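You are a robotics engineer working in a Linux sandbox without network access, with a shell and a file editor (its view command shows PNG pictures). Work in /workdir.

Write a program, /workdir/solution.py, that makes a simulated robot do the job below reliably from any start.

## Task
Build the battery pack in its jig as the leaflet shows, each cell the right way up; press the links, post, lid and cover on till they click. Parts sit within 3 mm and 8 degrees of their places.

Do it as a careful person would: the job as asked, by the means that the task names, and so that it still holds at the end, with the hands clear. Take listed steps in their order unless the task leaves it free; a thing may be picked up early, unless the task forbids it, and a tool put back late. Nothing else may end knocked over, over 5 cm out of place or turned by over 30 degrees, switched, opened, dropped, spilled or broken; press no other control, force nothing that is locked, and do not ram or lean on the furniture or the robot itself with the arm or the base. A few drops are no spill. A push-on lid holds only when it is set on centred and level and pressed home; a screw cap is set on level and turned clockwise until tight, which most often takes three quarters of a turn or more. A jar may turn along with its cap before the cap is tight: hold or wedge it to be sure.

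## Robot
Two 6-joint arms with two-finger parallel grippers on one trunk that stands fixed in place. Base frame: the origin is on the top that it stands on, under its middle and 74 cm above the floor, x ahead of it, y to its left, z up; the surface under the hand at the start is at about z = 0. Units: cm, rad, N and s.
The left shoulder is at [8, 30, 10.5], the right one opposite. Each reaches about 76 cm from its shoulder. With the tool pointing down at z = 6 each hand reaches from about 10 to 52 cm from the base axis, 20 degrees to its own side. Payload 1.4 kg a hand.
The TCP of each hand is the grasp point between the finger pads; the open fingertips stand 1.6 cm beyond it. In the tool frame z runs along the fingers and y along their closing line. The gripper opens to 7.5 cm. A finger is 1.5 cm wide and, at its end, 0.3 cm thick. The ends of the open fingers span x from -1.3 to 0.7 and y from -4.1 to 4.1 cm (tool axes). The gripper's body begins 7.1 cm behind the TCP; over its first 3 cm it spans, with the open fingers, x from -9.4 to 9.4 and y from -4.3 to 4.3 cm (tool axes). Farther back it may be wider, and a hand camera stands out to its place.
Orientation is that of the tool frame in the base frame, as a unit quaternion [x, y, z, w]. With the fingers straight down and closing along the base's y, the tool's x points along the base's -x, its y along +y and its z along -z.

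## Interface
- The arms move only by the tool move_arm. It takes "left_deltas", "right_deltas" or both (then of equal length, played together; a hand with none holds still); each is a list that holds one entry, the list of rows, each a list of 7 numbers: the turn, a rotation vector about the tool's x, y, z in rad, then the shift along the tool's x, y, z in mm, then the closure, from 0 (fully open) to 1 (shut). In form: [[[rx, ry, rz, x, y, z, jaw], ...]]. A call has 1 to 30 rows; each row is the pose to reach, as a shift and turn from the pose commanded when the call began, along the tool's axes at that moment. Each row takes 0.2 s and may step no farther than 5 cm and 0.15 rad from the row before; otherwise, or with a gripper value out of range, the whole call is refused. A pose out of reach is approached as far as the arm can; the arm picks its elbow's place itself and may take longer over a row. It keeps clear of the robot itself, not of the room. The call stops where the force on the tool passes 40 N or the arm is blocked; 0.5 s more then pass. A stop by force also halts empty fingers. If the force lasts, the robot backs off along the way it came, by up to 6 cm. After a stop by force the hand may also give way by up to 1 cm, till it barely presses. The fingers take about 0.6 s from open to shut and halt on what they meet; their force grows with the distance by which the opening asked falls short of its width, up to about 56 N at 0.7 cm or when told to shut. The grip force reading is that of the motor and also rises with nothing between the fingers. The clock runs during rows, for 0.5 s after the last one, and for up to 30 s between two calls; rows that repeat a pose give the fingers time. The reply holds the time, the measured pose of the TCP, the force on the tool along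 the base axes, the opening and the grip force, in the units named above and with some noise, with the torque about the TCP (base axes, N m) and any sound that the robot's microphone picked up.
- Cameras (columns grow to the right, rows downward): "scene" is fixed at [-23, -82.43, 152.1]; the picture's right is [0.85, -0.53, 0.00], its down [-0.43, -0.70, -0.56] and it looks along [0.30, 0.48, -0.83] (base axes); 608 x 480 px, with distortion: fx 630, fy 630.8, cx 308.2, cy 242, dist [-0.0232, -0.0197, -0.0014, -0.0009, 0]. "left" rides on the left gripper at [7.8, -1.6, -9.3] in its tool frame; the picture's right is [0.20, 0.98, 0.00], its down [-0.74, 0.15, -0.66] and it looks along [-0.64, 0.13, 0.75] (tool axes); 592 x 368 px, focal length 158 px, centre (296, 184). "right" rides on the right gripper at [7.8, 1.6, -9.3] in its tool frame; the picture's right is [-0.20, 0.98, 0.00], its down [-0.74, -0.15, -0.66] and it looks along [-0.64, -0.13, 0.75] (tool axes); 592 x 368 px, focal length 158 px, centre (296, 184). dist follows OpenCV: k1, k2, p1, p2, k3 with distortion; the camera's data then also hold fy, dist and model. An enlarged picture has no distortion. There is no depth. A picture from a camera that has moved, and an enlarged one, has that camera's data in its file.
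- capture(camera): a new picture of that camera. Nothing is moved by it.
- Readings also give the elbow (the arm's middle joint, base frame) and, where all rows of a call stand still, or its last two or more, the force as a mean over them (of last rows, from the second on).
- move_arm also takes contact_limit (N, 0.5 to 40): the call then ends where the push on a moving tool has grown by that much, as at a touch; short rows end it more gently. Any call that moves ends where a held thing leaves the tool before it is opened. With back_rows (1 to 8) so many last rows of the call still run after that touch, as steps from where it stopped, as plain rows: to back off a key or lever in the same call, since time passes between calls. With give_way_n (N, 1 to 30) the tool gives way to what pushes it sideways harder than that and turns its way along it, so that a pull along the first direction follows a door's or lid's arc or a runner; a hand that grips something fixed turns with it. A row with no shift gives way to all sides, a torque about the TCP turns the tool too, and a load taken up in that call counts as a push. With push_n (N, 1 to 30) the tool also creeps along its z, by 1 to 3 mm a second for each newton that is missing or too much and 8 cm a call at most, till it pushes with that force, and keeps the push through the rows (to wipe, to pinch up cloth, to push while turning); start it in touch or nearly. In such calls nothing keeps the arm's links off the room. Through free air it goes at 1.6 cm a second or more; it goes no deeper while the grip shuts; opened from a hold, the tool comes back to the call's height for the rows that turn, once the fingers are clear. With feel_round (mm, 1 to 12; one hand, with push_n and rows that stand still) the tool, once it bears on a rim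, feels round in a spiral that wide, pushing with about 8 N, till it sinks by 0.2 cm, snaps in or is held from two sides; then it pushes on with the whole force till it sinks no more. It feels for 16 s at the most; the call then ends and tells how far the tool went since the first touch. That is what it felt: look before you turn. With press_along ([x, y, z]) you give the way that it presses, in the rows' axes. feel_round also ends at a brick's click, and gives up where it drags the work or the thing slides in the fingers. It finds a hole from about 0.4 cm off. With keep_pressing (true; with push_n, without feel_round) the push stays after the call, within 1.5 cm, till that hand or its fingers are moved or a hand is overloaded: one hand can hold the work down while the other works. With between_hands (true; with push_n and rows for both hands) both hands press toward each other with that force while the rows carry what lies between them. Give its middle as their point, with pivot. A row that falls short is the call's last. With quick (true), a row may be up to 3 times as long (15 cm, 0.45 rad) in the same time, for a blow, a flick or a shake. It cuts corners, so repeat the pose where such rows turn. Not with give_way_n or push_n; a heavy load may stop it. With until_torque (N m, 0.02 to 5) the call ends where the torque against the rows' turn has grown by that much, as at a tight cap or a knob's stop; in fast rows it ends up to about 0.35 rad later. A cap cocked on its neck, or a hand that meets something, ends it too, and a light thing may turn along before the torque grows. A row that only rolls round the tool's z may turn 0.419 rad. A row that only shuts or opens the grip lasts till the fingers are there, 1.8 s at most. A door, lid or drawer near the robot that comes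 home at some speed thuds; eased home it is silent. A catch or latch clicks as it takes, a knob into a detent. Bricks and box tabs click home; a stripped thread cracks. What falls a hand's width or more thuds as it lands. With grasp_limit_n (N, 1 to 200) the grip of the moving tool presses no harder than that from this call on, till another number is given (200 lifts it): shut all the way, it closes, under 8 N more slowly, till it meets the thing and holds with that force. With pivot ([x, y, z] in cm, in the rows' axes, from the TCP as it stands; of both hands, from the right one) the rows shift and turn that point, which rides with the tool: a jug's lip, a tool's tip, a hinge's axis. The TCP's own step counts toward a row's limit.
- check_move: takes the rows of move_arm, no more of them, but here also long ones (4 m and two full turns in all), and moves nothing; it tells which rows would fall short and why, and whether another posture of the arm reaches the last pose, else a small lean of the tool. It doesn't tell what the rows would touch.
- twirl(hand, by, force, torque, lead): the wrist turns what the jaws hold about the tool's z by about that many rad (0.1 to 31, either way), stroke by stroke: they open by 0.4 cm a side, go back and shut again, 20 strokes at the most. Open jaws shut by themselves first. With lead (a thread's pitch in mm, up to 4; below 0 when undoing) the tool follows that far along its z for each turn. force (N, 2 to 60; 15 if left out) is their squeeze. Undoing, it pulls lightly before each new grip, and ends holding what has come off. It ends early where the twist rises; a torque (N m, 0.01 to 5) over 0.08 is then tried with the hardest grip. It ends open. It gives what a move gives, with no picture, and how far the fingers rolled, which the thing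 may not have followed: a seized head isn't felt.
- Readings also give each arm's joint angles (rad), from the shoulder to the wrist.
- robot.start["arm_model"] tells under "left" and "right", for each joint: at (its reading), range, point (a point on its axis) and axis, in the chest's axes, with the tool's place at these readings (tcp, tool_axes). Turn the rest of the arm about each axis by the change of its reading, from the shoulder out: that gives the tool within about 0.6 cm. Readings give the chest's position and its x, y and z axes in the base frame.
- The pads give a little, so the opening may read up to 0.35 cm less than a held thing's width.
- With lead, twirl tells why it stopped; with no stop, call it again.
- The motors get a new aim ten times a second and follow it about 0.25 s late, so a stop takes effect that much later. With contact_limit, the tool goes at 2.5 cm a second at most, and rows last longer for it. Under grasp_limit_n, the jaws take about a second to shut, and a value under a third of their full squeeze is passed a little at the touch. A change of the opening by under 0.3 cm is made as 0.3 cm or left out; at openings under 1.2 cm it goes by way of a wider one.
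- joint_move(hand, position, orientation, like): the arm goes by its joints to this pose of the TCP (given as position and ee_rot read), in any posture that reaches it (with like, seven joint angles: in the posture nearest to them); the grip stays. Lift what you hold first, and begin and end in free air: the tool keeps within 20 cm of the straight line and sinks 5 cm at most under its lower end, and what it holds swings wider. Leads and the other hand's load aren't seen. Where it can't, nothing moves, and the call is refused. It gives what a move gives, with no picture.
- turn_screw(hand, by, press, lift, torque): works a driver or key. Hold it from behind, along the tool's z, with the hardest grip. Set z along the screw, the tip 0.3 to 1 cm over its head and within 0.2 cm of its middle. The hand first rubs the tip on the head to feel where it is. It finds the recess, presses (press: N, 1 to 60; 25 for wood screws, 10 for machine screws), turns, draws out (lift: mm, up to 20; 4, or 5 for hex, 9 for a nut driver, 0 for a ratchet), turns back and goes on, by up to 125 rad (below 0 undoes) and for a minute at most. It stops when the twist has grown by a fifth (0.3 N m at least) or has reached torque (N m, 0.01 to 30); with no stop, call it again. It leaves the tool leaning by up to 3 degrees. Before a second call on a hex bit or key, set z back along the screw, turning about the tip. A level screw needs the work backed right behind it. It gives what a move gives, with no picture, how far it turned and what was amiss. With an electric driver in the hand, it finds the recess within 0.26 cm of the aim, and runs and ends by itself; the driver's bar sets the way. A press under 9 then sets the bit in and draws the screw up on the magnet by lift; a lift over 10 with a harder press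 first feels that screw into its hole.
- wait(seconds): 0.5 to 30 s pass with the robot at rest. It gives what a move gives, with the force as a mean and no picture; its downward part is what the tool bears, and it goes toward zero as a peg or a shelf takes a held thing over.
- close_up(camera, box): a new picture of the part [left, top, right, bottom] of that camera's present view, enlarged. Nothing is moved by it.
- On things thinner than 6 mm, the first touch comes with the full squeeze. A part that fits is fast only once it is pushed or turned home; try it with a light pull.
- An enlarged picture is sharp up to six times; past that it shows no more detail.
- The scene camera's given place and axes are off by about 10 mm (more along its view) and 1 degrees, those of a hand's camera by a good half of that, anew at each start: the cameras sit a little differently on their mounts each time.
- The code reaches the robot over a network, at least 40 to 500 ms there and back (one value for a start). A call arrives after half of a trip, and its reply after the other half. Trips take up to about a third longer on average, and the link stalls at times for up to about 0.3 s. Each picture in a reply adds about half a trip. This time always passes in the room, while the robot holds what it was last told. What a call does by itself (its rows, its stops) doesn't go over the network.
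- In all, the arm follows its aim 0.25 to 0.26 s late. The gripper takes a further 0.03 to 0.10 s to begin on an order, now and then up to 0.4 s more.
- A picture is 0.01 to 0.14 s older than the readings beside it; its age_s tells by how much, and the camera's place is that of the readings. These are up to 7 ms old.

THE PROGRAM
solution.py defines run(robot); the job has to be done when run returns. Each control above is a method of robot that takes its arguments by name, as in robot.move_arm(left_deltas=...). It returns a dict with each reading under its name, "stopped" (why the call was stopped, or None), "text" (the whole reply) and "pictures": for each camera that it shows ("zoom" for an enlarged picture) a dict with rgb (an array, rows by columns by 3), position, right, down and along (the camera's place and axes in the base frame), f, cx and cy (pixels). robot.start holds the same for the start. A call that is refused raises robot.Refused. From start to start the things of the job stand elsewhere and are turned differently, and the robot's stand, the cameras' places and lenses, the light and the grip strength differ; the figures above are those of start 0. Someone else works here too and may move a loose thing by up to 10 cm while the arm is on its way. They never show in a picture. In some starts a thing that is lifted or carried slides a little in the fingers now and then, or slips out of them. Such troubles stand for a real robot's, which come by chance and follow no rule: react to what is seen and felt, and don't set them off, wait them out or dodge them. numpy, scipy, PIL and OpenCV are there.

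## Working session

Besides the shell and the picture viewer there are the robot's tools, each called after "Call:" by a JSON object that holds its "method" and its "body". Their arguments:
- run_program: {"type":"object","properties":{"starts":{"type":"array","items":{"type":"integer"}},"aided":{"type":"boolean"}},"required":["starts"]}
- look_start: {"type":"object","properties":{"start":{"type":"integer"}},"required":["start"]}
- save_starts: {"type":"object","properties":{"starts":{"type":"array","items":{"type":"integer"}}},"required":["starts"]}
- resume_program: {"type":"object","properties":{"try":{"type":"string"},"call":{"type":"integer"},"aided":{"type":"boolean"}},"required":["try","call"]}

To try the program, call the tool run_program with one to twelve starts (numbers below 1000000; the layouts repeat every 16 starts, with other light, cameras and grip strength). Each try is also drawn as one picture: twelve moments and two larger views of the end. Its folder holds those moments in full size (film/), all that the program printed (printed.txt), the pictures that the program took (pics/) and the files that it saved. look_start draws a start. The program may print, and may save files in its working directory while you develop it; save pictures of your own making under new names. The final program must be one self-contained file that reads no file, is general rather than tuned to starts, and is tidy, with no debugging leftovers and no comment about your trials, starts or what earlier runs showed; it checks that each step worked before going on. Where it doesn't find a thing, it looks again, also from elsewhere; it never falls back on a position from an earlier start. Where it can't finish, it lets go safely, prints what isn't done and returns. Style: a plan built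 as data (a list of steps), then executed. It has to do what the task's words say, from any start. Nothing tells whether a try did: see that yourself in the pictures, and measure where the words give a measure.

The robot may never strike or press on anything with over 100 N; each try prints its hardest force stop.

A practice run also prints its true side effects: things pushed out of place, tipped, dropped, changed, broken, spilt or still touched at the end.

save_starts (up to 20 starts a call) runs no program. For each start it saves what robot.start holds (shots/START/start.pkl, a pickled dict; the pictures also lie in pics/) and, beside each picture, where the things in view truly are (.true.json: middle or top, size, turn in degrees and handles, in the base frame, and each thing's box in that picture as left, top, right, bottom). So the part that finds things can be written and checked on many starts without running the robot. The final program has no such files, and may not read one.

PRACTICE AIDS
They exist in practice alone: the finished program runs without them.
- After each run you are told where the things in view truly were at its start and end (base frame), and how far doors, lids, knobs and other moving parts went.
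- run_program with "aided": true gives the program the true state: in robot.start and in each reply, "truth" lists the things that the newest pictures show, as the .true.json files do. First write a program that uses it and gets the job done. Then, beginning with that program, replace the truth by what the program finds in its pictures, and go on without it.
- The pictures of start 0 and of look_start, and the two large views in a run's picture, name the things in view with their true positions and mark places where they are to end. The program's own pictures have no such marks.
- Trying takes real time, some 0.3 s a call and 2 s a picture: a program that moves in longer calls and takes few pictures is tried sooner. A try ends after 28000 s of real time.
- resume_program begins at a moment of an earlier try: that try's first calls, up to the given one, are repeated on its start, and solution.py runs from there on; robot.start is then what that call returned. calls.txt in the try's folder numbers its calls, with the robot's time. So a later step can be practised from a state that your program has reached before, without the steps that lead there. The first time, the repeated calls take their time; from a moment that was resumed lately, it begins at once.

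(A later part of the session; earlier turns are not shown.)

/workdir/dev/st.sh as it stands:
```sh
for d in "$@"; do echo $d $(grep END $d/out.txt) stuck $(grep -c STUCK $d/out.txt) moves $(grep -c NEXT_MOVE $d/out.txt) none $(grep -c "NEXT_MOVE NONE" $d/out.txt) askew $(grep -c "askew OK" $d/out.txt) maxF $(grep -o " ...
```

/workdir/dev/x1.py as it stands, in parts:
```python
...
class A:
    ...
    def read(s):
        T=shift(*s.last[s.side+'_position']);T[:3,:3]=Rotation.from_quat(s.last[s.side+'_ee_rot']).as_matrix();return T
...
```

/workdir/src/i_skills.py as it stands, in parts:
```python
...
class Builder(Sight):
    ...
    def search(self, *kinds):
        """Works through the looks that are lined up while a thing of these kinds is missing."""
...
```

Call:
{"method": "run_program", "body": {"starts": [112,129,114,115,116,101,118,135,122,123,126,111], "aided": true}}

```text
start 112: the program ran to its end; ended at 1154 s after 690 calls; force stops 0; side effects: none; picture: runs/036_start112/film.png
truly, at the start (base frame, cm): pack base middle [14.8, 12.1, 2.7], turned 91.0 degrees; green cell middle [14.8, 28.5, 2.2], turned -84.0 degrees; green cell middle [26.4, 26.6, 2.5], turned -81.0 degrees; green cell middle [19.0, 31.4, 2.2], turned 161.0 degrees; green cell middle [27.1, 22.4, 2.5], turned -81.0 degrees; green cell middle [38.9, 6.1, 2.2], turned 60.0 degrees; green cell middle [30.5, 35.7, 2.5], turned -81.0 degrees; green cell middle [31.8, 27.4, 2.5], turned -81.0 degrees; green cell middle [31.1, 31.6, 2.5], turned -81.0 degrees; green cell middle [32.4, 23.3, 2.5], turned -81.0 degrees; green cell middle [33.1, 19.1, 2.5], turned -81.0 degrees; heat sensor middle [45.2, -10.9, 2.4], turned -81.0 degrees; cell link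 middle [24.5, -25.7, 0.5], turned 130.0 degrees; cell link middle [13.3, -9.1, 0.5], turned -148.0 degrees; cell link middle [15.1, -1.8, 0.5], turned 29.0 degrees; cell link middle [47.0, -29.9, 0.5], turned -103.0 degrees
truly, at the end (base frame, cm): pack base middle [28.0, 2.0, 3.1], turned -81.0 degrees; green cell middle [27.7, -3.9, 2.9], turned -55.0 degrees; green cell middle [27.3, -1.3, 2.9], turned 116.0 degrees; cell link middle [27.4, -2.6, 5.5], turned 99.0 degrees; terminal post middle [27.2, 6.9, 7.3], turned -80.0 degrees; pack lid middle [28.1, 1.6, 4.6], turned -81.0 degrees; contact cover middle [27.2, 6.9, 8.8], turned -81.0 degrees; hammer case middle [21.0, 52.6, 4.1], turned -81.0 degrees; motor sleeve middle [16.6, 61.5, 4.1], turned -81.0 degrees; drive anvil middle [33.3, 64.1, 4.3], turned 9.0 degrees; hammer cage middle [15.1, 70.9, 2.2], turned -81.0 degrees; new rotor middle [37.0, -77.0, 6.3], turned -81.0 degrees

start 129: the program ran to its end; ended at 1239 s after 704 calls; force stops 0; side effects: none; picture: runs/036_start129/film.png
truly, at the start (base frame, cm): pack base middle [38.0, 5.0, 2.7], turned -95.0 degrees; green cell middle [14.3, 44.5, 2.2], turned -134.0 degrees; green cell middle [26.4, 26.6, 2.5], turned -81.0 degrees; green cell middle [14.3, 26.4, 2.2], turned 175.0 degrees; green cell middle [27.1, 22.4, 2.5], turned -81.0 degrees; green cell middle [27.7, 18.3, 2.5], turned -81.0 degrees; green cell middle [30.5, 35.7, 2.5], turned -81.0 degrees; green cell middle [31.8, 27.4, 2.5], turned -81.0 degrees; green cell middle [31.2, 31.6, 2.5], turned -84.0 degrees; green cell middle [32.4, 23.3, 2.5], turned -81.0 degrees; green cell middle [33.1, 19.1, 2.5], turned -81.0 degrees; heat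 sensor middle [45.2, -10.9, 2.4], turned -81.0 degrees; cell link middle [16.5, -5.1, 0.5], turned 133.0 degrees; cell link middle [23.8, -25.2, 0.5], turned 114.0 degrees; cell link middle [45.6, 0.7, 0.5], turned -116.0 degrees; terminal post middle [7.0, -15.8, 1.0], turned 11.0 degrees
truly, at the end (base frame, cm): pack base middle [28.0, 2.0, 3.1], turned -81.0 degrees; cell link middle [30.0, -2.2, 5.5], turned 99.0 degrees; terminal post middle [27.2, 6.9, 7.3], turned -80.0 degrees; pack lid middle [28.1, 1.6, 4.6], turned -81.0 degrees; contact cover middle [27.2, 6.9, 8.8], turned 99.0 degrees; hammer case middle [21.0, 52.6, 4.1], turned -81.0 degrees; hammer pin middle [34.8, 55.0, 1.7], turned -81.0 degrees; motor sleeve middle [16.6, 61.5, 4.1], turned -81.0 degrees; drive anvil middle [33.3, 64.1, 4.3], turned 9.0 degrees; hammer cage middle [15.1, 70.9, 2.2], turned -81.0 degrees; new rotor middle [37.0, -77.0, 6.3], turned -81.0 degrees
link 3: the fingers missed the link

start 114: the program ran to its end; ended at 1014 s after 662 calls; force stops 0; side effects: none; picture: runs/036_start114/film.png
truly, at the start (base frame, cm): pack base middle [40.1, -3.2, 2.7], turned -109.0 degrees; green cell middle [16.1, 23.6, 2.2], turned -152.0 degrees; green cell middle [26.4, 16.6, 2.5], turned -81.0 degrees; green cell middle [25.8, 20.7, 2.5], turned -81.0 degrees; green cell middle [27.1, 12.4, 2.5], turned -81.0 degrees; green cell middle [27.7, 8.3, 2.5], turned -81.0 degrees; green cell middle [30.5, 25.7, 2.5], turned -81.0 degrees; green cell middle [40.2, 21.9, 2.2], turned -95.0 degrees; green cell middle [31.1, 21.6, 2.5], turned -81.0 degrees; green cell middle [37.9, 16.3, 2.2], turned 62.0 degrees; green cell middle [33.1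, 9.1, 2.5], turned -81.0 degrees; heat sensor middle [45.2, -20.9, 2.4], turned -81.0 degrees; cell link middle [39.5, -29.9, 0.5], turned -97.0 degrees; cell link middle [47.7, -40.1, 0.5], turned 142.0 degrees; cell link middle [14.3, -34.9, 0.5], turned -54.0 degrees; cell link middle [29.1, -33.0, 0.5], turned 7.0 degrees
truly, at the end (base frame, cm): pack base middle [28.1, -8.1, 3.1], turned -81.0 degrees; terminal post middle [27.3, -3.1, 7.3], turned -81.0 degrees; pack lid middle [28.1, -8.4, 4.6], turned -81.0 degrees; contact cover middle [27.3, -3.1, 8.8], turned -81.0 degrees; hammer case middle [21.0, 42.6, 4.1], turned -81.0 degrees

start 115: the program ran to its end; ended at 960 s after 698 calls; force stops 0; side effects: none; picture: runs/036_start115/film.png
truly, at the start (base frame, cm): pack base middle [38.9, 12.5, 2.7], turned -7.0 degrees; green cell middle [30.3, 41.6, 2.2], turned 3.0 degrees; green cell middle [26.4, 26.6, 2.5], turned -81.0 degrees; green cell middle [14.1, 24.3, 2.2], turned 128.0 degrees; green cell middle [27.1, 22.4, 2.5], turned -81.0 degrees; green cell middle [27.7, 18.3, 2.5], turned -81.0 degrees; green cell middle [30.5, 35.7, 2.5], turned -81.0 degrees; green cell middle [31.8, 27.4, 2.5], turned -81.0 degrees; green cell middle [31.1, 31.6, 2.5], turned -81.0 degrees; green cell middle [43.4, 24.0, 2.2], turned -164.0 degrees; green cell middle [33.1, 19.1, 2.5], turned -81.0 degrees; heat sensor middle [45.2, -10.9, 2.4], turned -81.0 degrees; cell link middle [33.1, -18.4, 0.5], turned -21.0 degrees; cell link middle [15.4, -20.6, 0.5], turned -172.0 degrees; cell link middle [22.1, -11.9, 0.5], turned 173.0 degrees; cell link middle [54.2, -26.6, 0.5], turned 98.0 degrees
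truly, at the end (base frame, cm): pack base middle [28.1, 1.9, 3.1], turned -81.0 degrees; terminal post middle [27.3, 6.8, 7.3], turned -80.0 degrees; pack lid middle [28.1, 1.5, 4.6], turned -81.0 degrees; contact cover middle [27.3, 6.8, 8.8], turned -80.0 degrees; hammer case middle [21.0, 52.6, 4.1], turned -81.0 degrees; hammer pin middle [34.8, 55.0, 1.7], turned -81.0 degrees; hammer pin middle [34.2, 58.7, 1.7], turned -81.0 degrees; motor sleeve middle [16.6, 61.5, 4.1], turned -81.0 degrees
link 3: the fingers missed the link

start 116: the program ran to its end; ended at 996 s after 666 calls; force stops 0; side effects: none; picture: runs/036_start116/film.png
truly, at the start (base frame, cm): pack base middle [42.7, -3.8, 2.7], turned -99.0 degrees; green cell middle [11.1, 12.7, 2.2], turned 26.0 degrees; green cell middle [26.4, 16.6, 2.5], turned -81.0 degrees; green cell middle [10.1, 19.3, 2.2], turned 153.0 degrees; green cell middle [27.1, 12.4, 2.5], turned -81.0 degrees; green cell middle [27.7, 8.3, 2.5], turned -81.0 degrees; green cell middle [30.5, 25.7, 2.5], turned -81.0 degrees; green cell middle [31.8, 17.4, 2.5], turned -81.0 degrees; green cell middle [31.1, 21.6, 2.5], turned -81.0 degrees; green cell middle [32.4, 13.3, 2.5], turned -81.0 degrees; green cell middle [33.1, 9.1, 2.5], turned -81.0 degrees; heat sensor middle [45.2, -20.9, 2.4], turned -81.0 degrees; cell link middle [10.0, -11.7, 0.5], turned 116.0 degrees; cell link middle [32.8, -42.9, 0.5], turned -78.0 degrees; cell link middle [38.3, -28.4, 0.5], turned 70.0 degrees; cell link middle [16.2, -22.1, 0.5], turned -153.0 degrees
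truly, at the end (base frame, cm): pack base middle [28.0, -8.0, 3.1], turned -81.0 degrees; terminal post middle [27.2, -3.1, 7.3], turned -81.0 degrees; pack lid middle [28.1, -8.4, 4.6], turned -81.0 degrees; contact cover middle [27.2, -3.1, 8.8], turned 99.0 degrees; hammer case middle [21.0, 42.6, 4.1], turned -81.0 degrees

start 101: the program ran to its end; ended at 984 s after 649 calls; force stops 0; side effects: none; picture: runs/036_start101/film.png
truly, at the start (base frame, cm): pack base middle [17.6, 1.8, 2.7], turned -100.0 degrees; green cell middle [17.6, 25.7, 2.2], turned -93.0 degrees; green cell middle [26.4, 16.6, 2.5], turned -81.0 degrees; green cell middle [25.8, 20.7, 2.5], turned -81.0 degrees; green cell middle [27.1, 12.4, 2.5], turned -81.0 degrees; green cell middle [38.4, -3.9, 2.2], turned 126.0 degrees; green cell middle [30.5, 25.7, 2.5], turned -81.0 degrees; green cell middle [52.1, 13.8, 2.2], turned 10.0 degrees; green cell middle [31.1, 21.6, 2.5], turned -81.0 degrees; green cell middle [44.8, 11.0, 2.2], turned -146.0 degrees; green cell middle [33.1, 9.1, 2.5], turned -81.0 degrees; heat sensor middle [45.2, -20.9, 2.4], turned -81.0 degrees; cell link middle [31.1, -24.3, 0.5], turned 78.0 degrees; cell link middle [21.9, -11.3, 0.5], turned 158.0 degrees; cell link middle [14.9, -21.9, 0.5], turned 69.0 degrees; cell link middle [38.8, -14.6, 0.5], turned -32.0 degrees
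truly, at the end (base frame, cm): pack base middle [28.0, -8.0, 3.1], turned -81.0 degrees; green cell middle [27.7, -13.9, 2.9], turned 118.0 degrees; cell link middle [27.5, -12.6, 5.5], turned 100.0 degrees; terminal post middle [27.3, -3.1, 7.3], turned -81.0 degrees; pack lid middle [28.1, -8.4, 4.6], turned -81.0 degrees; contact cover middle [27.3, -3.1, 8.8], turned 99.0 degrees; hammer case middle [21.0, 42.6, 4.1], turned -81.0 degrees

start 118: the program ran to its end; ended at 1072 s after 646 calls; force stops 0; side effects: none; picture: runs/036_start118/film.png
truly, at the start (base frame, cm): pack base middle [37.8, 4.7, 2.7], turned -74.0 degrees; green cell middle [26.4, 26.6, 2.5], turned -81.0 degrees; green cell middle [22.3, 17.9, 2.2], turned -56.0 degrees; green cell middle [27.1, 22.4, 2.5], turned -81.0 degrees; green cell middle [27.7, 18.3, 2.5], turned -81.0 degrees; green cell middle [30.5, 35.7, 2.5], turned -81.0 degrees; green cell middle [31.8, 27.4, 2.5], turned -81.0 degrees; green cell middle [31.1, 31.6, 2.5], turned -81.0 degrees; green cell middle [32.4, 23.3, 2.5], turned -81.0 degrees; green cell middle [33.1, 19.1, 2.5], turned -81.0 degrees; heat sensor middle [45.2, -10.9, 2.4], turned -81.0 degrees; cell link middle [9.8, -15.3, 0.5], turned -139.0 degrees; cell link middle [32.7, -40.2, 0.5], turned -126.0 degrees; cell link middle [22.0, -12.5, 0.5], turned 117.0 degrees; cell link middle [18.6, -1.7, 0.5], turned 132.0 degrees; terminal post middle [35.4, -24.5, 1.0], turned -31.0 degrees
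truly, at the end (base frame, cm): pack base middle [28.0, 1.9, 3.1], turned -81.0 degrees; green cell middle [28.6, 7.1, 2.9], turned -79.0 degrees; green cell middle [29.0, 4.4, 2.9], turned 167.0 degrees; green cell middle [26.4, 4.0, 2.9], turned 120.0 degrees; green cell middle [26.0, 6.7, 2.9], turned -120.0 degrees; green cell middle [27.2, -1.3, 2.9], turned 139.0 degrees; green cell middle [29.8, -0.9, 2.9], turned -169.0 degrees; green cell middle [26.8, 1.4, 2.9], turned 140.0 degrees; green cell middle [29.3, 1.7, 2.9], turned 132.0 degrees; heat sensor middle [28.3, 0.3, 3.7], turned 167.0 degrees; cell link middle [30.0, -2.2, 5.5], turned -82.0 degrees; cell link middle [26.6, 2.7, 5.5], turned -82.0 degrees; cell link middle [27.4, -2.6, 5.5], turned 98.0 degrees; cell link middle [29.1, 3.1, 5.5], turned 99.0 degrees; terminal post middle [27.3, 6.9, 7.3], turned -80.0 degrees; pack lid middle [28.1, 1.6, 4.6], turned -81.0 degrees

start 135: the program ran to its end; ended at 1430 s after 727 calls; force stops 0; side effects: none; picture: runs/036_start135/film.png
truly, at the start (base frame, cm): pack base middle [41.9, 8.7, 2.7], turned -55.0 degrees; green cell middle [13.4, 30.1, 2.2], turned 162.0 degrees; green cell middle [26.4, 26.6, 2.5], turned -81.0 degrees; green cell middle [6.7, 17.6, 2.2], turned 137.0 degrees; green cell middle [27.1, 22.4, 2.5], turned -81.0 degrees; green cell middle [26.0, 10.9, 2.6], turned 150.0 degrees; green cell middle [30.5, 35.7, 2.5], turned -81.0 degrees; green cell middle [31.8, 27.4, 2.5], turned -81.0 degrees; green cell middle [31.1, 31.6, 2.5], turned -81.0 degrees; green cell middle [40.8, 22.1, 2.2], turned 37.0 degrees; green cell middle [33.1, 19.1, 2.5], turned -81.0 degrees; heat sensor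 middle [45.2, -10.9, 2.4], turned -81.0 degrees; cell link middle [33.3, -24.6, 0.5], turned 18.0 degrees; cell link middle [12.3, -13.8, 0.5], turned 178.0 degrees; cell link middle [29.8, -13.0, 0.5], turned -68.0 degrees; cell link middle [10.7, -1.7, 0.5], turned -101.0 degrees
truly, at the end (base frame, cm): pack base middle [28.0, 2.0, 3.1], turned -81.0 degrees; cell link middle [27.4, -2.6, 5.5], turned -81.0 degrees; terminal post middle [27.3, 6.9, 7.3], turned -81.0 degrees; pack lid middle [28.1, 1.6, 4.6], turned -81.0 degrees; contact cover middle [27.3, 6.9, 8.8], turned -81.0 degrees; hammer case middle [21.0, 52.6, 4.1], turned -81.0 degrees; motor sleeve middle [16.6, 61.5, 4.1], turned -81.0 degrees; hammer cage middle [15.1, 70.9, 2.2], turned -81.0 degrees; new rotor middle [37.0, -77.0, 6.3], turned -81.0 degrees
plus-up cell 4: the fingers missed the cell

start 122: the program ran to its end; ended at 1158 s after 620 calls; force stops 0; side effects: none; picture: runs/036_start122/film.png
truly, at the start (base frame, cm): pack base middle [41.9, 9.4, 2.7], turned -91.0 degrees; green cell middle [25.1, 34.9, 2.5], turned -81.0 degrees; green cell middle [26.4, 26.6, 2.5], turned -81.0 degrees; green cell middle [25.8, 30.7, 2.5], turned -81.0 degrees; green cell middle [27.1, 22.4, 2.5], turned -81.0 degrees; green cell middle [27.7, 18.3, 2.5], turned -81.0 degrees; green cell middle [30.5, 35.7, 2.5], turned -81.0 degrees; green cell middle [42.6, 29.7, 2.2], turned 28.0 degrees; green cell middle [31.1, 31.6, 2.5], turned -81.0 degrees; green cell middle [38.7, 23.5, 2.2], turned -111.0 degrees; green cell middle [33.1, 19.1, 2.5], turned -81.0 degrees; heat sensor middle [45.2, -10.9, 2.4], turned -81.0 degrees; cell link middle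 [34.1, -13.5, 0.5], turned 123.0 degrees; cell link middle [12.5, -4.1, 0.5], turned 0.0 degrees; cell link middle [21.0, -28.1, 0.5], turned -179.0 degrees; terminal post middle [28.0, -35.3, 1.0], turned 90.0 degrees
truly, at the end (base frame, cm): pack base middle [28.0, 1.9, 3.1], turned -81.0 degrees; terminal post middle [27.3, 6.9, 7.3], turned -81.0 degrees; pack lid middle [28.1, 1.6, 4.6], turned -81.0 degrees; contact cover middle [27.3, 6.9, 8.8], turned 99.0 degrees; hammer case middle [21.0, 52.6, 4.1], turned -81.0 degrees; motor sleeve middle [16.6, 61.5, 4.1], turned -81.0 degrees; cam spring middle [24.2, 67.7, 0.9], turned -81.0 degrees

start 123: the program ran to its end; ended at 926 s after 655 calls; force stops 0; side effects: none; picture: runs/036_start123/film.png
truly, at the start (base frame, cm): pack base middle [41.2, 8.2, 2.7], turned -74.0 degrees; green cell middle [17.0, 31.4, 2.2], turned -108.0 degrees; green cell middle [26.4, 26.6, 2.5], turned -81.0 degrees; green cell middle [14.7, 19.7, 2.2], turned 176.0 degrees; green cell middle [27.1, 22.4, 2.5], turned -81.0 degrees; green cell middle [20.8, 1.0, 2.2], turned 15.0 degrees; green cell middle [30.5, 35.7, 2.5], turned -81.0 degrees; green cell middle [44.0, 19.8, 2.2], turned 59.0 degrees; green cell middle [31.1, 31.6, 2.5], turned -81.0 degrees; green cell middle [43.5, 25.2, 2.2], turned 127.0 degrees; green cell middle [33.1, 19.1, 2.5], turned -81.0 degrees; heat sensor middle [45.2, -10.9, 2.4], turned -81.0 degrees; cell link middle [41.1, -17.9, 0.5], turned -24.0 degrees; cell link middle [37.9, -22.9, 0.5], turned 8.0 degrees; cell link middle [22.0, -33.3, 0.5], turned -177.0 degrees; cell link middle [25.4, -15.5, 0.5], turned -56.0 degrees
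truly, at the end (base frame, cm): pack base middle [28.0, 2.0, 3.1], turned -81.0 degrees; green cell middle [30.2, -3.5, 2.9], turned 124.0 degrees; terminal post middle [27.3, 6.9, 7.3], turned -80.0 degrees; pack lid middle [28.1, 1.6, 4.6], turned -81.0 degrees; contact cover middle [27.3, 6.9, 8.8], turned 99.0 degrees; hammer case middle [21.0, 52.6, 4.1], turned -81.0 degrees; drive anvil middle [33.3, 64.1, 4.3], turned 9.0 degrees; vane rotor middle [32.4, 70.1, 4.4], turned -81.0 degrees
plus-up cell 3: the fingers missed the cell

start 126: the program ran to its end; ended at 899 s after 637 calls; force stops 0; side effects: none; picture: runs/036_start126/film.png
truly, at the start (base frame, cm): pack base middle [41.3, 5.1, 2.7], turned -95.0 degrees; green cell middle [26.4, 21.6, 2.5], turned -81.0 degrees; green cell middle [25.8, 25.7, 2.5], turned -81.0 degrees; green cell middle [27.1, 17.4, 2.5], turned -81.0 degrees; green cell middle [27.7, 13.3, 2.5], turned -81.0 degrees; green cell middle [30.5, 30.7, 2.5], turned -81.0 degrees; green cell middle [31.8, 22.4, 2.5], turned -81.0 degrees; green cell middle [31.1, 26.6, 2.5], turned -81.0 degrees; green cell middle [40.9, 24.2, 2.2], turned -9.0 degrees; green cell middle [33.1, 14.1, 2.5], turned -81.0 degrees; heat sensor middle [45.2, -15.9, 2.4], turned -81.0 degrees; cell link middle [20.2, -42.9, 0.5], turned 164.0 degrees; cell link middle [38.0, -8.5, 0.5], turned 135.0 degrees; cell link middle [26.7, -23.5, 0.5], turned 86.0 degrees; cell link middle [39.1, -16.2, 0.5], turned 17.0 degrees; terminal post middle [12.7, -14.2, 1.0], turned -94.0 degrees
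truly, at the end (base frame, cm): pack base middle [28.0, -3.0, 3.1], turned -81.0 degrees; green cell middle [30.2, -8.5, 2.9], turned 136.0 degrees; terminal post middle [27.3, 1.9, 7.3], turned -80.0 degrees; pack lid middle [28.1, -3.4, 4.6], turned -81.0 degrees; contact cover middle [27.3, 1.9, 8.8], turned -81.0 degrees; hammer case middle [21.0, 47.6, 4.1], turned -81.0 degrees; motor sleeve middle [16.6, 56.5, 4.1], turned -81.0 degrees; drive anvil middle [33.3, 59.1, 4.3], turned 9.0 degrees; cam spring middle [24.2, 62.7, 0.9], turned -81.0 degrees; vane rotor middle [32.4, 65.1, 4.4], turned -81.0 degrees; new rotor middle [37.0, -82.0, 6.3], turned -81.0 degrees

start 111: the program ran to its end; ended at 945 s after 592 calls; force stops 0; side effects: none; picture: runs/036_start111/film.png
truly, at the start (base frame, cm): pack base middle [38.7, 3.4, 2.7], turned -55.0 degrees; green cell middle [25.1, 29.9, 2.5], turned -81.0 degrees; green cell middle [26.4, 21.6, 2.5], turned -81.0 degrees; green cell middle [25.8, 25.7, 2.5], turned -81.0 degrees; green cell middle [27.1, 17.4, 2.5], turned -81.0 degrees; green cell middle [21.0, 4.8, 2.2], turned 64.0 degrees; green cell middle [30.5, 30.7, 2.5], turned -81.0 degrees; green cell middle [42.7, 23.8, 2.2], turned -112.0 degrees; green cell middle [31.1, 26.6, 2.5], turned -81.0 degrees; green cell middle [38.6, 18.2, 2.2], turned 156.0 degrees; green cell middle [33.1, 14.1, 2.5], turned -81.0 degrees; heat sensor middle [45.2, -15.9, 2.4], turned -81.0 degrees; cell link middle [17.7, -14.7, 0.5], turned 86.0 degrees; cell link middle [29.7, -40.6, 0.5], turned 41.0 degrees; cell link middle [37.3, -37.1, 0.5], turned 25.0 degrees; cell link middle [19.3, -8.2, 0.5], turned 172.0 degrees
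truly, at the end (base frame, cm): pack base middle [28.0, -3.0, 3.1], turned -81.0 degrees; green cell middle [30.2, -8.5, 2.9], turned 142.0 degrees; terminal post middle [27.3, 1.9, 7.3], turned -80.0 degrees; pack lid middle [28.1, -3.4, 4.6], turned -81.0 degrees; contact cover middle [27.3, 1.9, 8.8], turned 100.0 degrees; hammer case middle [21.0, 47.6, 4.1], turned -81.0 degrees; motor sleeve middle [16.6, 56.5, 4.1], turned -81.0 degrees; hammer pin middle [34.2, 53.7, 1.7], turned -81.0 degrees; cam spring middle [24.2, 62.7, 0.9], turned -81.0 degrees; vane rotor middle [32.4, 65.1, 4.4], turned -81.0 degrees
```

```bash
cd /workdir; python3 dev/chk.py runs/036_* 2>&1 | cut -c1-260; bash dev/st.sh runs/036_* 2>&1 | cut -c1-200; python3 - <<'E'
import glob,re
for d in sorted(glob.glob('runs/036_*')):
    L=open(d+'/out.txt').read().split('\n')
    a=[i for i,l in enumerate(L) if l.startswith('ACCOMPLISH link 4')][0]; b=[i for i,l in enumerate(L) if l.startswith('ACCOMPLISH terminal')][0]
    out=[];on=False
    for l in L[a:b]:
        if l.startswith('NEXT_MOVE') and 'final True' in l: on=True; out.append('T'+re.search(r'tilt (\d+)',l)[1]+l.split()[1][0])
        if on and re.match(r'  M \d+ . (base|jig|link)',l): out.append(l.split()[3][0]+' '.join(l.split()[4:6]))
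        if l.startswith('EASE'): out.append(l.split()[-1])
    print(d[5:],' | '.join(out))
E
for s in 129 115 135 123; do echo "=== $s"; grep -n -B9 -A12 "^RECOVER 1" runs/036_start$s/out.txt | grep -v "^[0-9]*-TEXT" | cut -c1-150 ; done
```

```text
036_start101 base [28.  -8.   3.1] -81.0 0 worst 0.13 ALL OK
036_start111 base [28.  -3.   3.1] -81.0 0 worst 0.12 ALL OK
036_start112 base [28.   2.   3.1] -81.0 0 worst 0.13 ALL OK
036_start114 base [28.1 -8.1  3.1] -81.0 0 worst 0.16 ALL OK
036_start115 base [28.1  1.9  3.1] -81.0 0 worst 0.14 ALL OK
036_start116 base [28.  -8.   3.1] -81.0 0 worst 0.13 ALL OK
036_start118 base [28.   1.9  3.1] -81.0 0 worst 0.11 ALL OK
036_start122 base [28.   1.9  3.1] -81.0 0 worst 0.12 ALL OK
036_start123 base [28.   2.   3.1] -81.0 0 worst 0.12 ALL OK
036_start126 base [28.  -3.   3.1] -81.0 0 worst 0.11 ALL OK
036_start129 base [28.   2.   3.1] -81.0 0 worst 0.12 ALL OK
036_start135 base [28.   2.   3.1] -81.0 0 worst 0.12 ALL OK
runs/036_start101 END real 1420 cpu 135 stuck 1 moves 40 none 0 askew 0 maxF 22 views0 8
runs/036_start111 END real 1328 cpu 119 stuck 0 moves 38 none 0 askew 0 maxF 24 views0 8
runs/036_start112 END real 1655 cpu 157 stuck 5 moves 42 none 0 askew 0 maxF 24 views0 8
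runs/036_start114 END real 1463 cpu 152 stuck 0 moves 40 none 0 askew 0 maxF 20 views0 14
runs/036_start115 END real 1425 cpu 147 stuck 1 moves 41 none 0 askew 0 maxF 28 views0 8
runs/036_start116 END real 1417 cpu 140 stuck 4 moves 40 none 0 askew 0 maxF 24 views0 8
runs/036_start118 END real 1554 cpu 156 stuck 2 moves 40 none 0 askew 0 maxF 20 views0 8
runs/036_start122 END real 1516 cpu 125 stuck 1 moves 39 none 0 askew 0 maxF 22 views0 8
runs/036_start123 END real 1365 cpu 136 stuck 2 moves 42 none 0 askew 0 maxF 19 views0 8
runs/036_start126 END real 1340 cpu 124 stuck 0 moves 38 none 0 askew 0 maxF 22 views0 8
runs/036_start129 END real 1776 cpu 261 stuck 0 moves 45 none 2 askew 0 maxF 19 views0 22
runs/036_start135 END real 2109 cpu 382 stuck 3 moves 52 none 4 askew 0 maxF 22 views0 8
036_start101 T61r | le0.78 p0.96 | le0.82 p0.76 | le0.73 p0.78 | le0.80 p0.72 | be0.76 p0.91 | in | le0.00 p0.00 | le0.81 p0.95 | le0.77 p0.90 | le0.00 p0.00 | be0.87 p-0.27
036_start111 T59r | le0.68 p0.74 | le0.77 p0.68 | le0.76 p0.92 | le0.86 p0.88 | be0.69 p0.18 | in | le0.83 p0.87 | le0.85 p0.97 | le0.00 p0.00 | le0.00 p0.00 | be0.00 p-0.17
036_start112 T60r | le0.63 p0.57 | le0.77 p0.95 | le0.82 p0.76 | le0.80 p0.70 | be0.68 p0.55 | in | le0.80 p0.91 | le0.00 p0.00 | le0.00 p0.00 | le0.77 p0.88 | be0.91 p-1.00
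036_start114 T59r | le0.74 p0.82 | le0.79 p0.75 | le0.77 p0.80 | le0.87 p0.92 | be0.49 p-1.00 | in | le0.82 p0.85 | le0.84 p0.98 | le0.00 p0.00 | le0.00 p0.00 | be0.00 p0.83
036_start115 T58r | le0.85 p0.74 | le0.77 p0.66 | le0.75 p0.56 | le0.77 p0.91 | be0.95 p-0.35 | in | le0.00 p0.00 | le0.79 p0.83 | le0.83 p0.87 | le0.00 p0.00 | be0.69 p-0.34
036_start116 T60r | le0.57 p0.73 | le0.75 p0.53 | le0.67 p0.74 | le0.66 p0.78 | be0.70 p0.87 | in | le0.00 p0.00 | le0.88 p0.99 | le0.76 p0.84 | le0.00 p0.00 | be0.83 p-0.49
036_start118 T59r | le0.82 p0.82 | le0.73 p0.86 | le0.74 p0.69 | le0.81 p0.67 | be0.65 p0.49 | in | le0.00 p0.00 | le0.00 p0.00 | le0.80 p0.90 | le0.77 p0.92 | be0.50 p-0.46
036_start122 T59r | le0.78 p0.88 | le0.75 p0.72 | le0.74 p0.70 | le0.75 p0.79 | be0.60 p0.96 | in | le0.00 p0.00 | le0.76 p0.74 | le0.00 p0.00 | le0.00 p0.00 | be0.00 p0.00
036_start123 T59r | le0.75 p0.51 | le0.83 p0.79 | le0.77 p0.71 | le0.74 p0.85 | be0.85 p0.92 | in | le0.79 p0.90 | le0.00 p0.00 | le0.79 p0.92 | le0.00 p0.00 | be0.84 p-0.86
036_start126 T60r | le0.82 p0.77 | le0.85 p0.88 | le0.74 p0.82 | le0.83 p0.82 | be0.63 p0.48 | in | le0.85 p1.00 | le0.00 p0.00 | le0.82 p0.88 | le0.00 p0.00 | be0.00 p-0.90
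036_start129 T61r | le0.84 p0.81 | le0.77 p0.66 | le0.74 p0.71 | le0.68 p0.85 | be0.82 p-1.00 | in | le0.00 p0.00 | le0.80 p0.94 | le0.81 p0.91 | le0.00 p0.00 | be0.72 p-0.41
036_start135 T59r | le0.75 p0.46 | le0.85 p0.66 | le0.76 p0.64 | le0.74 p0.91 | be0.86 p0.78 | in | le0.79 p0.89 | le0.00 p0.00 | le0.80 p0.82 | le0.00 p0.00 | be0.91 p-1.00
=== 129
666-  P r t793.8 n1 [26.32  2.79 12.63] off [-1.61 -0.64  2.87] c F [-2. -2. -1.] g2.23 
667-  P r t798.3 n18 [ 20.91 -18.39   9.23] off [-2.07 -0.17  2.22] w F [ 0. -1.  0.] g2.23 
668-  P r t799.4 n1 [ 20.93 -18.42   9.05] off [0.27 0.24 2.79] c F [1. 0. 1.] g3.12 
669-VIEW missing  cpu 0.6/134
670-  M 251 r link e1.00 p0.90 OK (21.26 -18.38 0.03 y40.3 t0.2) step [-0.12 -0.03  0.05  0.15 -0.89  0.24]
671-  P r t802.0 n2 [ 21.13 -18.36   5.04] off [-0.46  0.55  0.37] w F [1. 1. 2.] g3.12 
672-  P r t804.1 n5 [ 21.12 -18.55   1.85] off [-0.55 -1.28 -1.54] w F [ 0. -0.  0.] g3.12 
673-  P r t805.2 n1 [ 21.06 -18.54   1.71] off [0.54 1.92 1.55] c F [-1. -1.  1.] g0.00 
674-  P r t806.3 n1 [ 21.05 -18.53   1.72] off [0.43 2.01 1.64] c F [ 0. -1. -0.] g3.10 
675:RECOVER 1
676-  P l t807.2 n1 [21.63 42.23 17.19] off [-1.04 -0.87 -0.47] c F [-2. -0. -1.] g2.23 
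677-  P r t808.1 n1 [ 21.09 -18.47   1.74] off [0.37 0.53 0.12] c F [2. 1. 0.] g3.10 
678-  P r t809.0 n1 [ 21.23 -18.43   4.78] off [1.48 0.47 0.49] w F [ 0.  1. -1.] g3.10 
679-NEXT_MOVE right link (21.25 -18.37 0.01 y40.3 t0.1) w4.4 tool [ 21.35 -18.5    2.  ] tilt 10  drop 0.00 final False cpu 0.1/134
680-  P r t815.5 n27 [ 21.28 -18.56   9.15] off [-0.74 -0.61  1.49] w F [-0.  1.  1.] g3.10 
681-  P r t816.5 n1 [ 21.32 -18.52   9.1 ] off [1.84 0.   2.54] c F [-1.  0.  1.] g5.90 
682-  M 252 r link e0.00 p-1.00 -- (21.25 -18.37 0.01 y40.3 t0.1) step [-0. -0.  0.  0.  0. -0.]
683-  M 253 r link e1.00 p0.85 OK (14.11 -21.49 0.02 y54.2 t0.3) step [ 0.29  0.09  1.74 -0.03 -0.24  0.21]
684-VIEW missing  cpu 1.6/136
685-NEXT_MOVE left link (14.13 -21.49 0.00 y54.2 t0.1) w1.6 tool [ 14.42 -21.09   1.87] tilt 30  drop 0.00 final False cpu 0.1/136
686-  P l t819.9 n1 [21.63 42.25 17.21] off [-0.96 -0.65 -0.24] c F [-0. -1. -0.] g2.23 
687-  P r t830.6 n44 [ 27.74 -41.38  16.9 ] off [ 0.88  1.91 -0.86] c F [-1. -0. -2.] g5.90 
=== 115
643-  P r t643.3 n1 [ 14.58 -20.02   2.79] off [-1.13  1.15  7.81] w F [ 1.  0. -0.] g5.93 
645-  P r t644.1 n1 [ 14.58 -20.02   2.79] off [-1.14  1.14  7.83] w F [1. 0. 1.] g5.93 
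647-  P r t644.9 n1 [ 14.58 -20.02   2.79] off [-1.14  1.14  7.83] w F [ 0. -1.  1.] g5.93 
649-  P r t645.6 n1 [ 14.57 -20.03   2.78] off [-1.23  1.04  7.73] w F [-1.  0.  1.] g5.93 
650-  P r t646.8 n1 [ 14.67 -20.04   2.74] off [ 1.73 -0.64 -5.09] c F [-0.  1.  1.] g0.00 
651-  P r t648.0 n1 [ 14.68 -20.01   2.74] off [ 1.81 -0.34 -5.13] c F [0. 0. 1.] g5.85 
652:RECOVER 1
653-  P l t648.8 n1 [22.36 41.95 17.1 ] off [-0.78 -0.81 -0.49] c F [-1. -1. -1.] g2.22 
655-  P r t649.6 n1 [ 14.65 -20.     2.72] off [-0.25  0.09 -0.21] c F [1. 0. 2.] g5.85 
656-  P r t650.3 n1 [ 14.79 -20.28   5.63] off [ 1.41 -2.73 -0.84] w F [-0.  1. -1.] g5.85 
657-NEXT_MOVE right link (14.67 -19.96 0.03 y9.5 t0.1) w1.6 tool [ 14.58 -19.98   2.02] tilt 5  drop 0.00 final False cpu 0.1/96
658-  P r t651.4 n1 [ 14.79 -20.26   5.7 ] off [-0.72 -2.07 -2.68] c F [1. 0. 0.] g3.04 
659-  P r t660.3 n37 [ 14.56 -19.88   9.06] off [1.08 0.34 0.55] c F [1. 0. 1.] g3.04 
660-  M 198 r link e0.98 p0.90 OK (12.76 -19.69 0.07 y14.9 t0.3) step [ -0.2    0.33   5.39 -18.39   5.86   0.38]
661-  M 199 r link e0.98 p0.90 OK (12.76 -19.69 0.07 y-165.1 t0.3) step [ 0.13 -0.22  0.83  0.39  0.06  0.67]
662-VIEW missing  cpu 0.9/97
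663-  M 200 r link e0.99 p0.91 OK (12.95 -19.70 0.07 y15.0 t0.2) step [-0.11  0.15  0.02 -0.28  0.02  0.45]
664-  P r t662.7 n2 [ 13.02 -19.62   5.12] off [1.18 0.89 0.94] w F [2. 0. 1.] g3.04 
=== 135
265-  M 113 l cell e0.05 p0.65 askew -- (9.95 28.78 12.85 y22.0 t149.5) step [ 0.23  0.55  0.04  6.59 -1.37 -1.68]
266-  M 114 l cell e0.06 p0.67 askew -- (11.13 29.33 11.23 y24.3 t145.7) step [ 0.12  0.83  0.01  0.16 -0.05  1.52]
267-  M 115 l cell e0.07 p0.67 askew -- (11.19 29.36 11.14 y24.5 t145.1) step [-0.5   0.57  0.01  0.1  -0.06  1.11]
268-VIEW missing cell cpu 3.0/55
269-  M 116 l cell e0.92 p0.76 OK (8.37 19.65 -0.06 y-8.2 t0.3) step [ 0.29  0.02  0.01 -1.29 -0.74 -0.53]
270-  P l t299.7 n2 [ 8.58 19.23  7.59] off [ 0.31  0.27 -0.93] w F [ 0. -1.  2.] g3.70 
271-  P l t301.7 n5 [ 8.5  19.35  4.63] off [-0.44  1.5  -0.61] w F [1. 1. 1.] g3.70 
272-  P l t302.8 n1 [ 8.47 19.35  4.5 ] off [ 0.97 -1.21  1.1 ] c F [ 0. -0.  0.] g0.00 
273-  P l t303.9 n1 [ 8.41 19.35  4.51] off [ 0.45 -1.28  1.17] c F [-1. -0.  1.] g3.70 
274:RECOVER 1
275-  P l t304.8 n1 [ 8.43 19.34  4.51] off [ 0.18 -0.11  0.  ] c F [-1.  0. -0.] g3.70 
276-  P l t305.7 n1 [ 8.61 19.26  7.61] off [ 1.83 -0.73  1.  ] w F [-0.  0. -2.] g3.70 
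277-  P r t306.6 n1 [ 22.78 -39.72  16.96] off [-1.45  0.6   0.08] c F [-0. -0. -0.] g1.43 
278-  P l t307.9 n1 [ 8.6  19.24  7.62] off [-0.48  0.77 -2.26] c F [-1. -0. -0.] g0.00 
279-  P l t312.5 n18 [25.47 30.83 12.35] off [-0.16 -0.96 -2.55] w F [-2. -0. -1.] g0.00 
280-  M 117 l rack e0.88 p0.86 OK (31.12 27.58 0.01 y95.3 t0.4) step [ 0.39 -0.1  -0.01  0.68  2.82 -0.18]
281-  M 118 l cell e0.94 p0.85 OK (15.85 31.64 0.02 y-3.7 t0.0) step [-0.04  0.02 -0.01  0.19 -0.33  0.21]
282-VIEW missing  cpu 1.2/57
283-NEXT_MOVE left cell (15.85 31.65 0.00 y-3.7 t0.0) w2.2 tool [16.56 32.    4.62] tilt 24  drop 0.00 final False cpu 12.6/70
284-  P l t329.7 n8 [22.83 34.36 11.88] off [-0.63 -0.65  1.26] w F [1. 0. 1.] g0.00 
285-  P l t330.9 n1 [22.84 34.36 11.89] off [0.61 0.31 0.33] c F [1. 0. 2.] g3.70 
286-  M 119 l rack e0.89 p0.86 OK (31.29 27.43 0.06 y95.3 t0.1) step [ 0.11  0.16 -0.07 -0.99  1.18  0.36]
=== 123
241-  P l t210.7 n12 [43.09 24.59 11.43] off [-1.53 -1.33 -2.54] w F [-3.  0. -1.] g2.81 
242-  P l t211.7 n1 [43.09 24.61 11.43] off [-1.66 -0.98  2.14] c F [-4.  0. -1.] g3.70 
243-  M 104 l rack e0.99 p0.89 OK (28.88 26.74 0.07 y98.2 t0.2) step [ 0.09 -0.05 -0.06  0.56 -0.46  0.45]
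244-VIEW missing  cpu 0.7/41
245-  M 105 l cell e0.89 p0.84 OK (43.29 24.69 -0.06 y15.8 t0.3) step [-0.08  0.21  0.04  0.88  0.58 -0.47]
246-  P l t213.8 n2 [43.36 24.99  7.69] off [0.2  1.88 0.04] w F [-2. -0.  1.] g3.70 
247-  P l t215.7 n5 [43.26 24.84  4.78] off [-0.76  0.37  0.95] w F [0. 0. 2.] g3.70 
248-  P l t216.7 n1 [43.19 24.81  4.65] off [1.31 1.01 5.37] c F [-1.  0.  1.] g0.00 
249-  P l t217.8 n1 [43.2  24.81  4.65] off [1.41 1.01 5.37] c F [-1.  2.  0.] g3.70 
250:RECOVER 1
251-  P l t218.6 n1 [43.11 24.82  4.67] off [-0.9   0.11  0.19] c F [-3.  0. -2.] g3.70 
252-  P l t219.4 n1 [43.27 24.97  7.45] off [ 1.61  1.5  -2.2 ] w F [-2.  0. -3.] g3.70 
253-  P r t220.2 n1 [ 23.68 -42.12  17.06] off [-0.99  0.   -1.06] c F [-1.  1. -1.] g1.36 
254-NEXT_MOVE left cell (16.80 31.22 -0.00 y-20.5 t0.1) w2.2 tool [16.72 31.15  4.69] tilt 6  drop 0.00 final False cpu 0.2/42
255-  P l t229.9 n41 [16.79 30.99 11.88] off [ 1.4  -2.52  2.3 ] c F [1. 1. 2.] g3.70 
256-  M 106 l rack e0.90 p0.86 OK (28.81 26.66 -0.01 y98.2 t0.2) step [ 0.05 -0.02 -0.02 -0.01  0.36 -0.35]
257-VIEW missing  cpu 0.5/42
258-  M 107 l cell e0.91 p0.85 OK (16.82 31.24 -0.01 y-20.5 t0.3) step [-0.15  0.2  -0.    0.12  0.26 -0.02]
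259-  P l t232.2 n2 [16.81 30.94  7.75] off [ 0.65 -2.36  0.63] w F [ 0. -1.  1.] g3.70 
260-  P l t234.2 n5 [16.46 31.2   4.51] off [-2.84  0.23 -1.76] w F [0. 1. 1.] g3.70 
261-  P l t234.9 n1 [16.73 31.22  4.79] off [-0.13  0.48  1.03] w F [-2.  1. -2.] g3.70 
262-  P l t235.9 n1 [16.78 31.23  4.81] off [-2.97 -0.41 -2.11] c F [-1.  1.  1.] g2.09 
```

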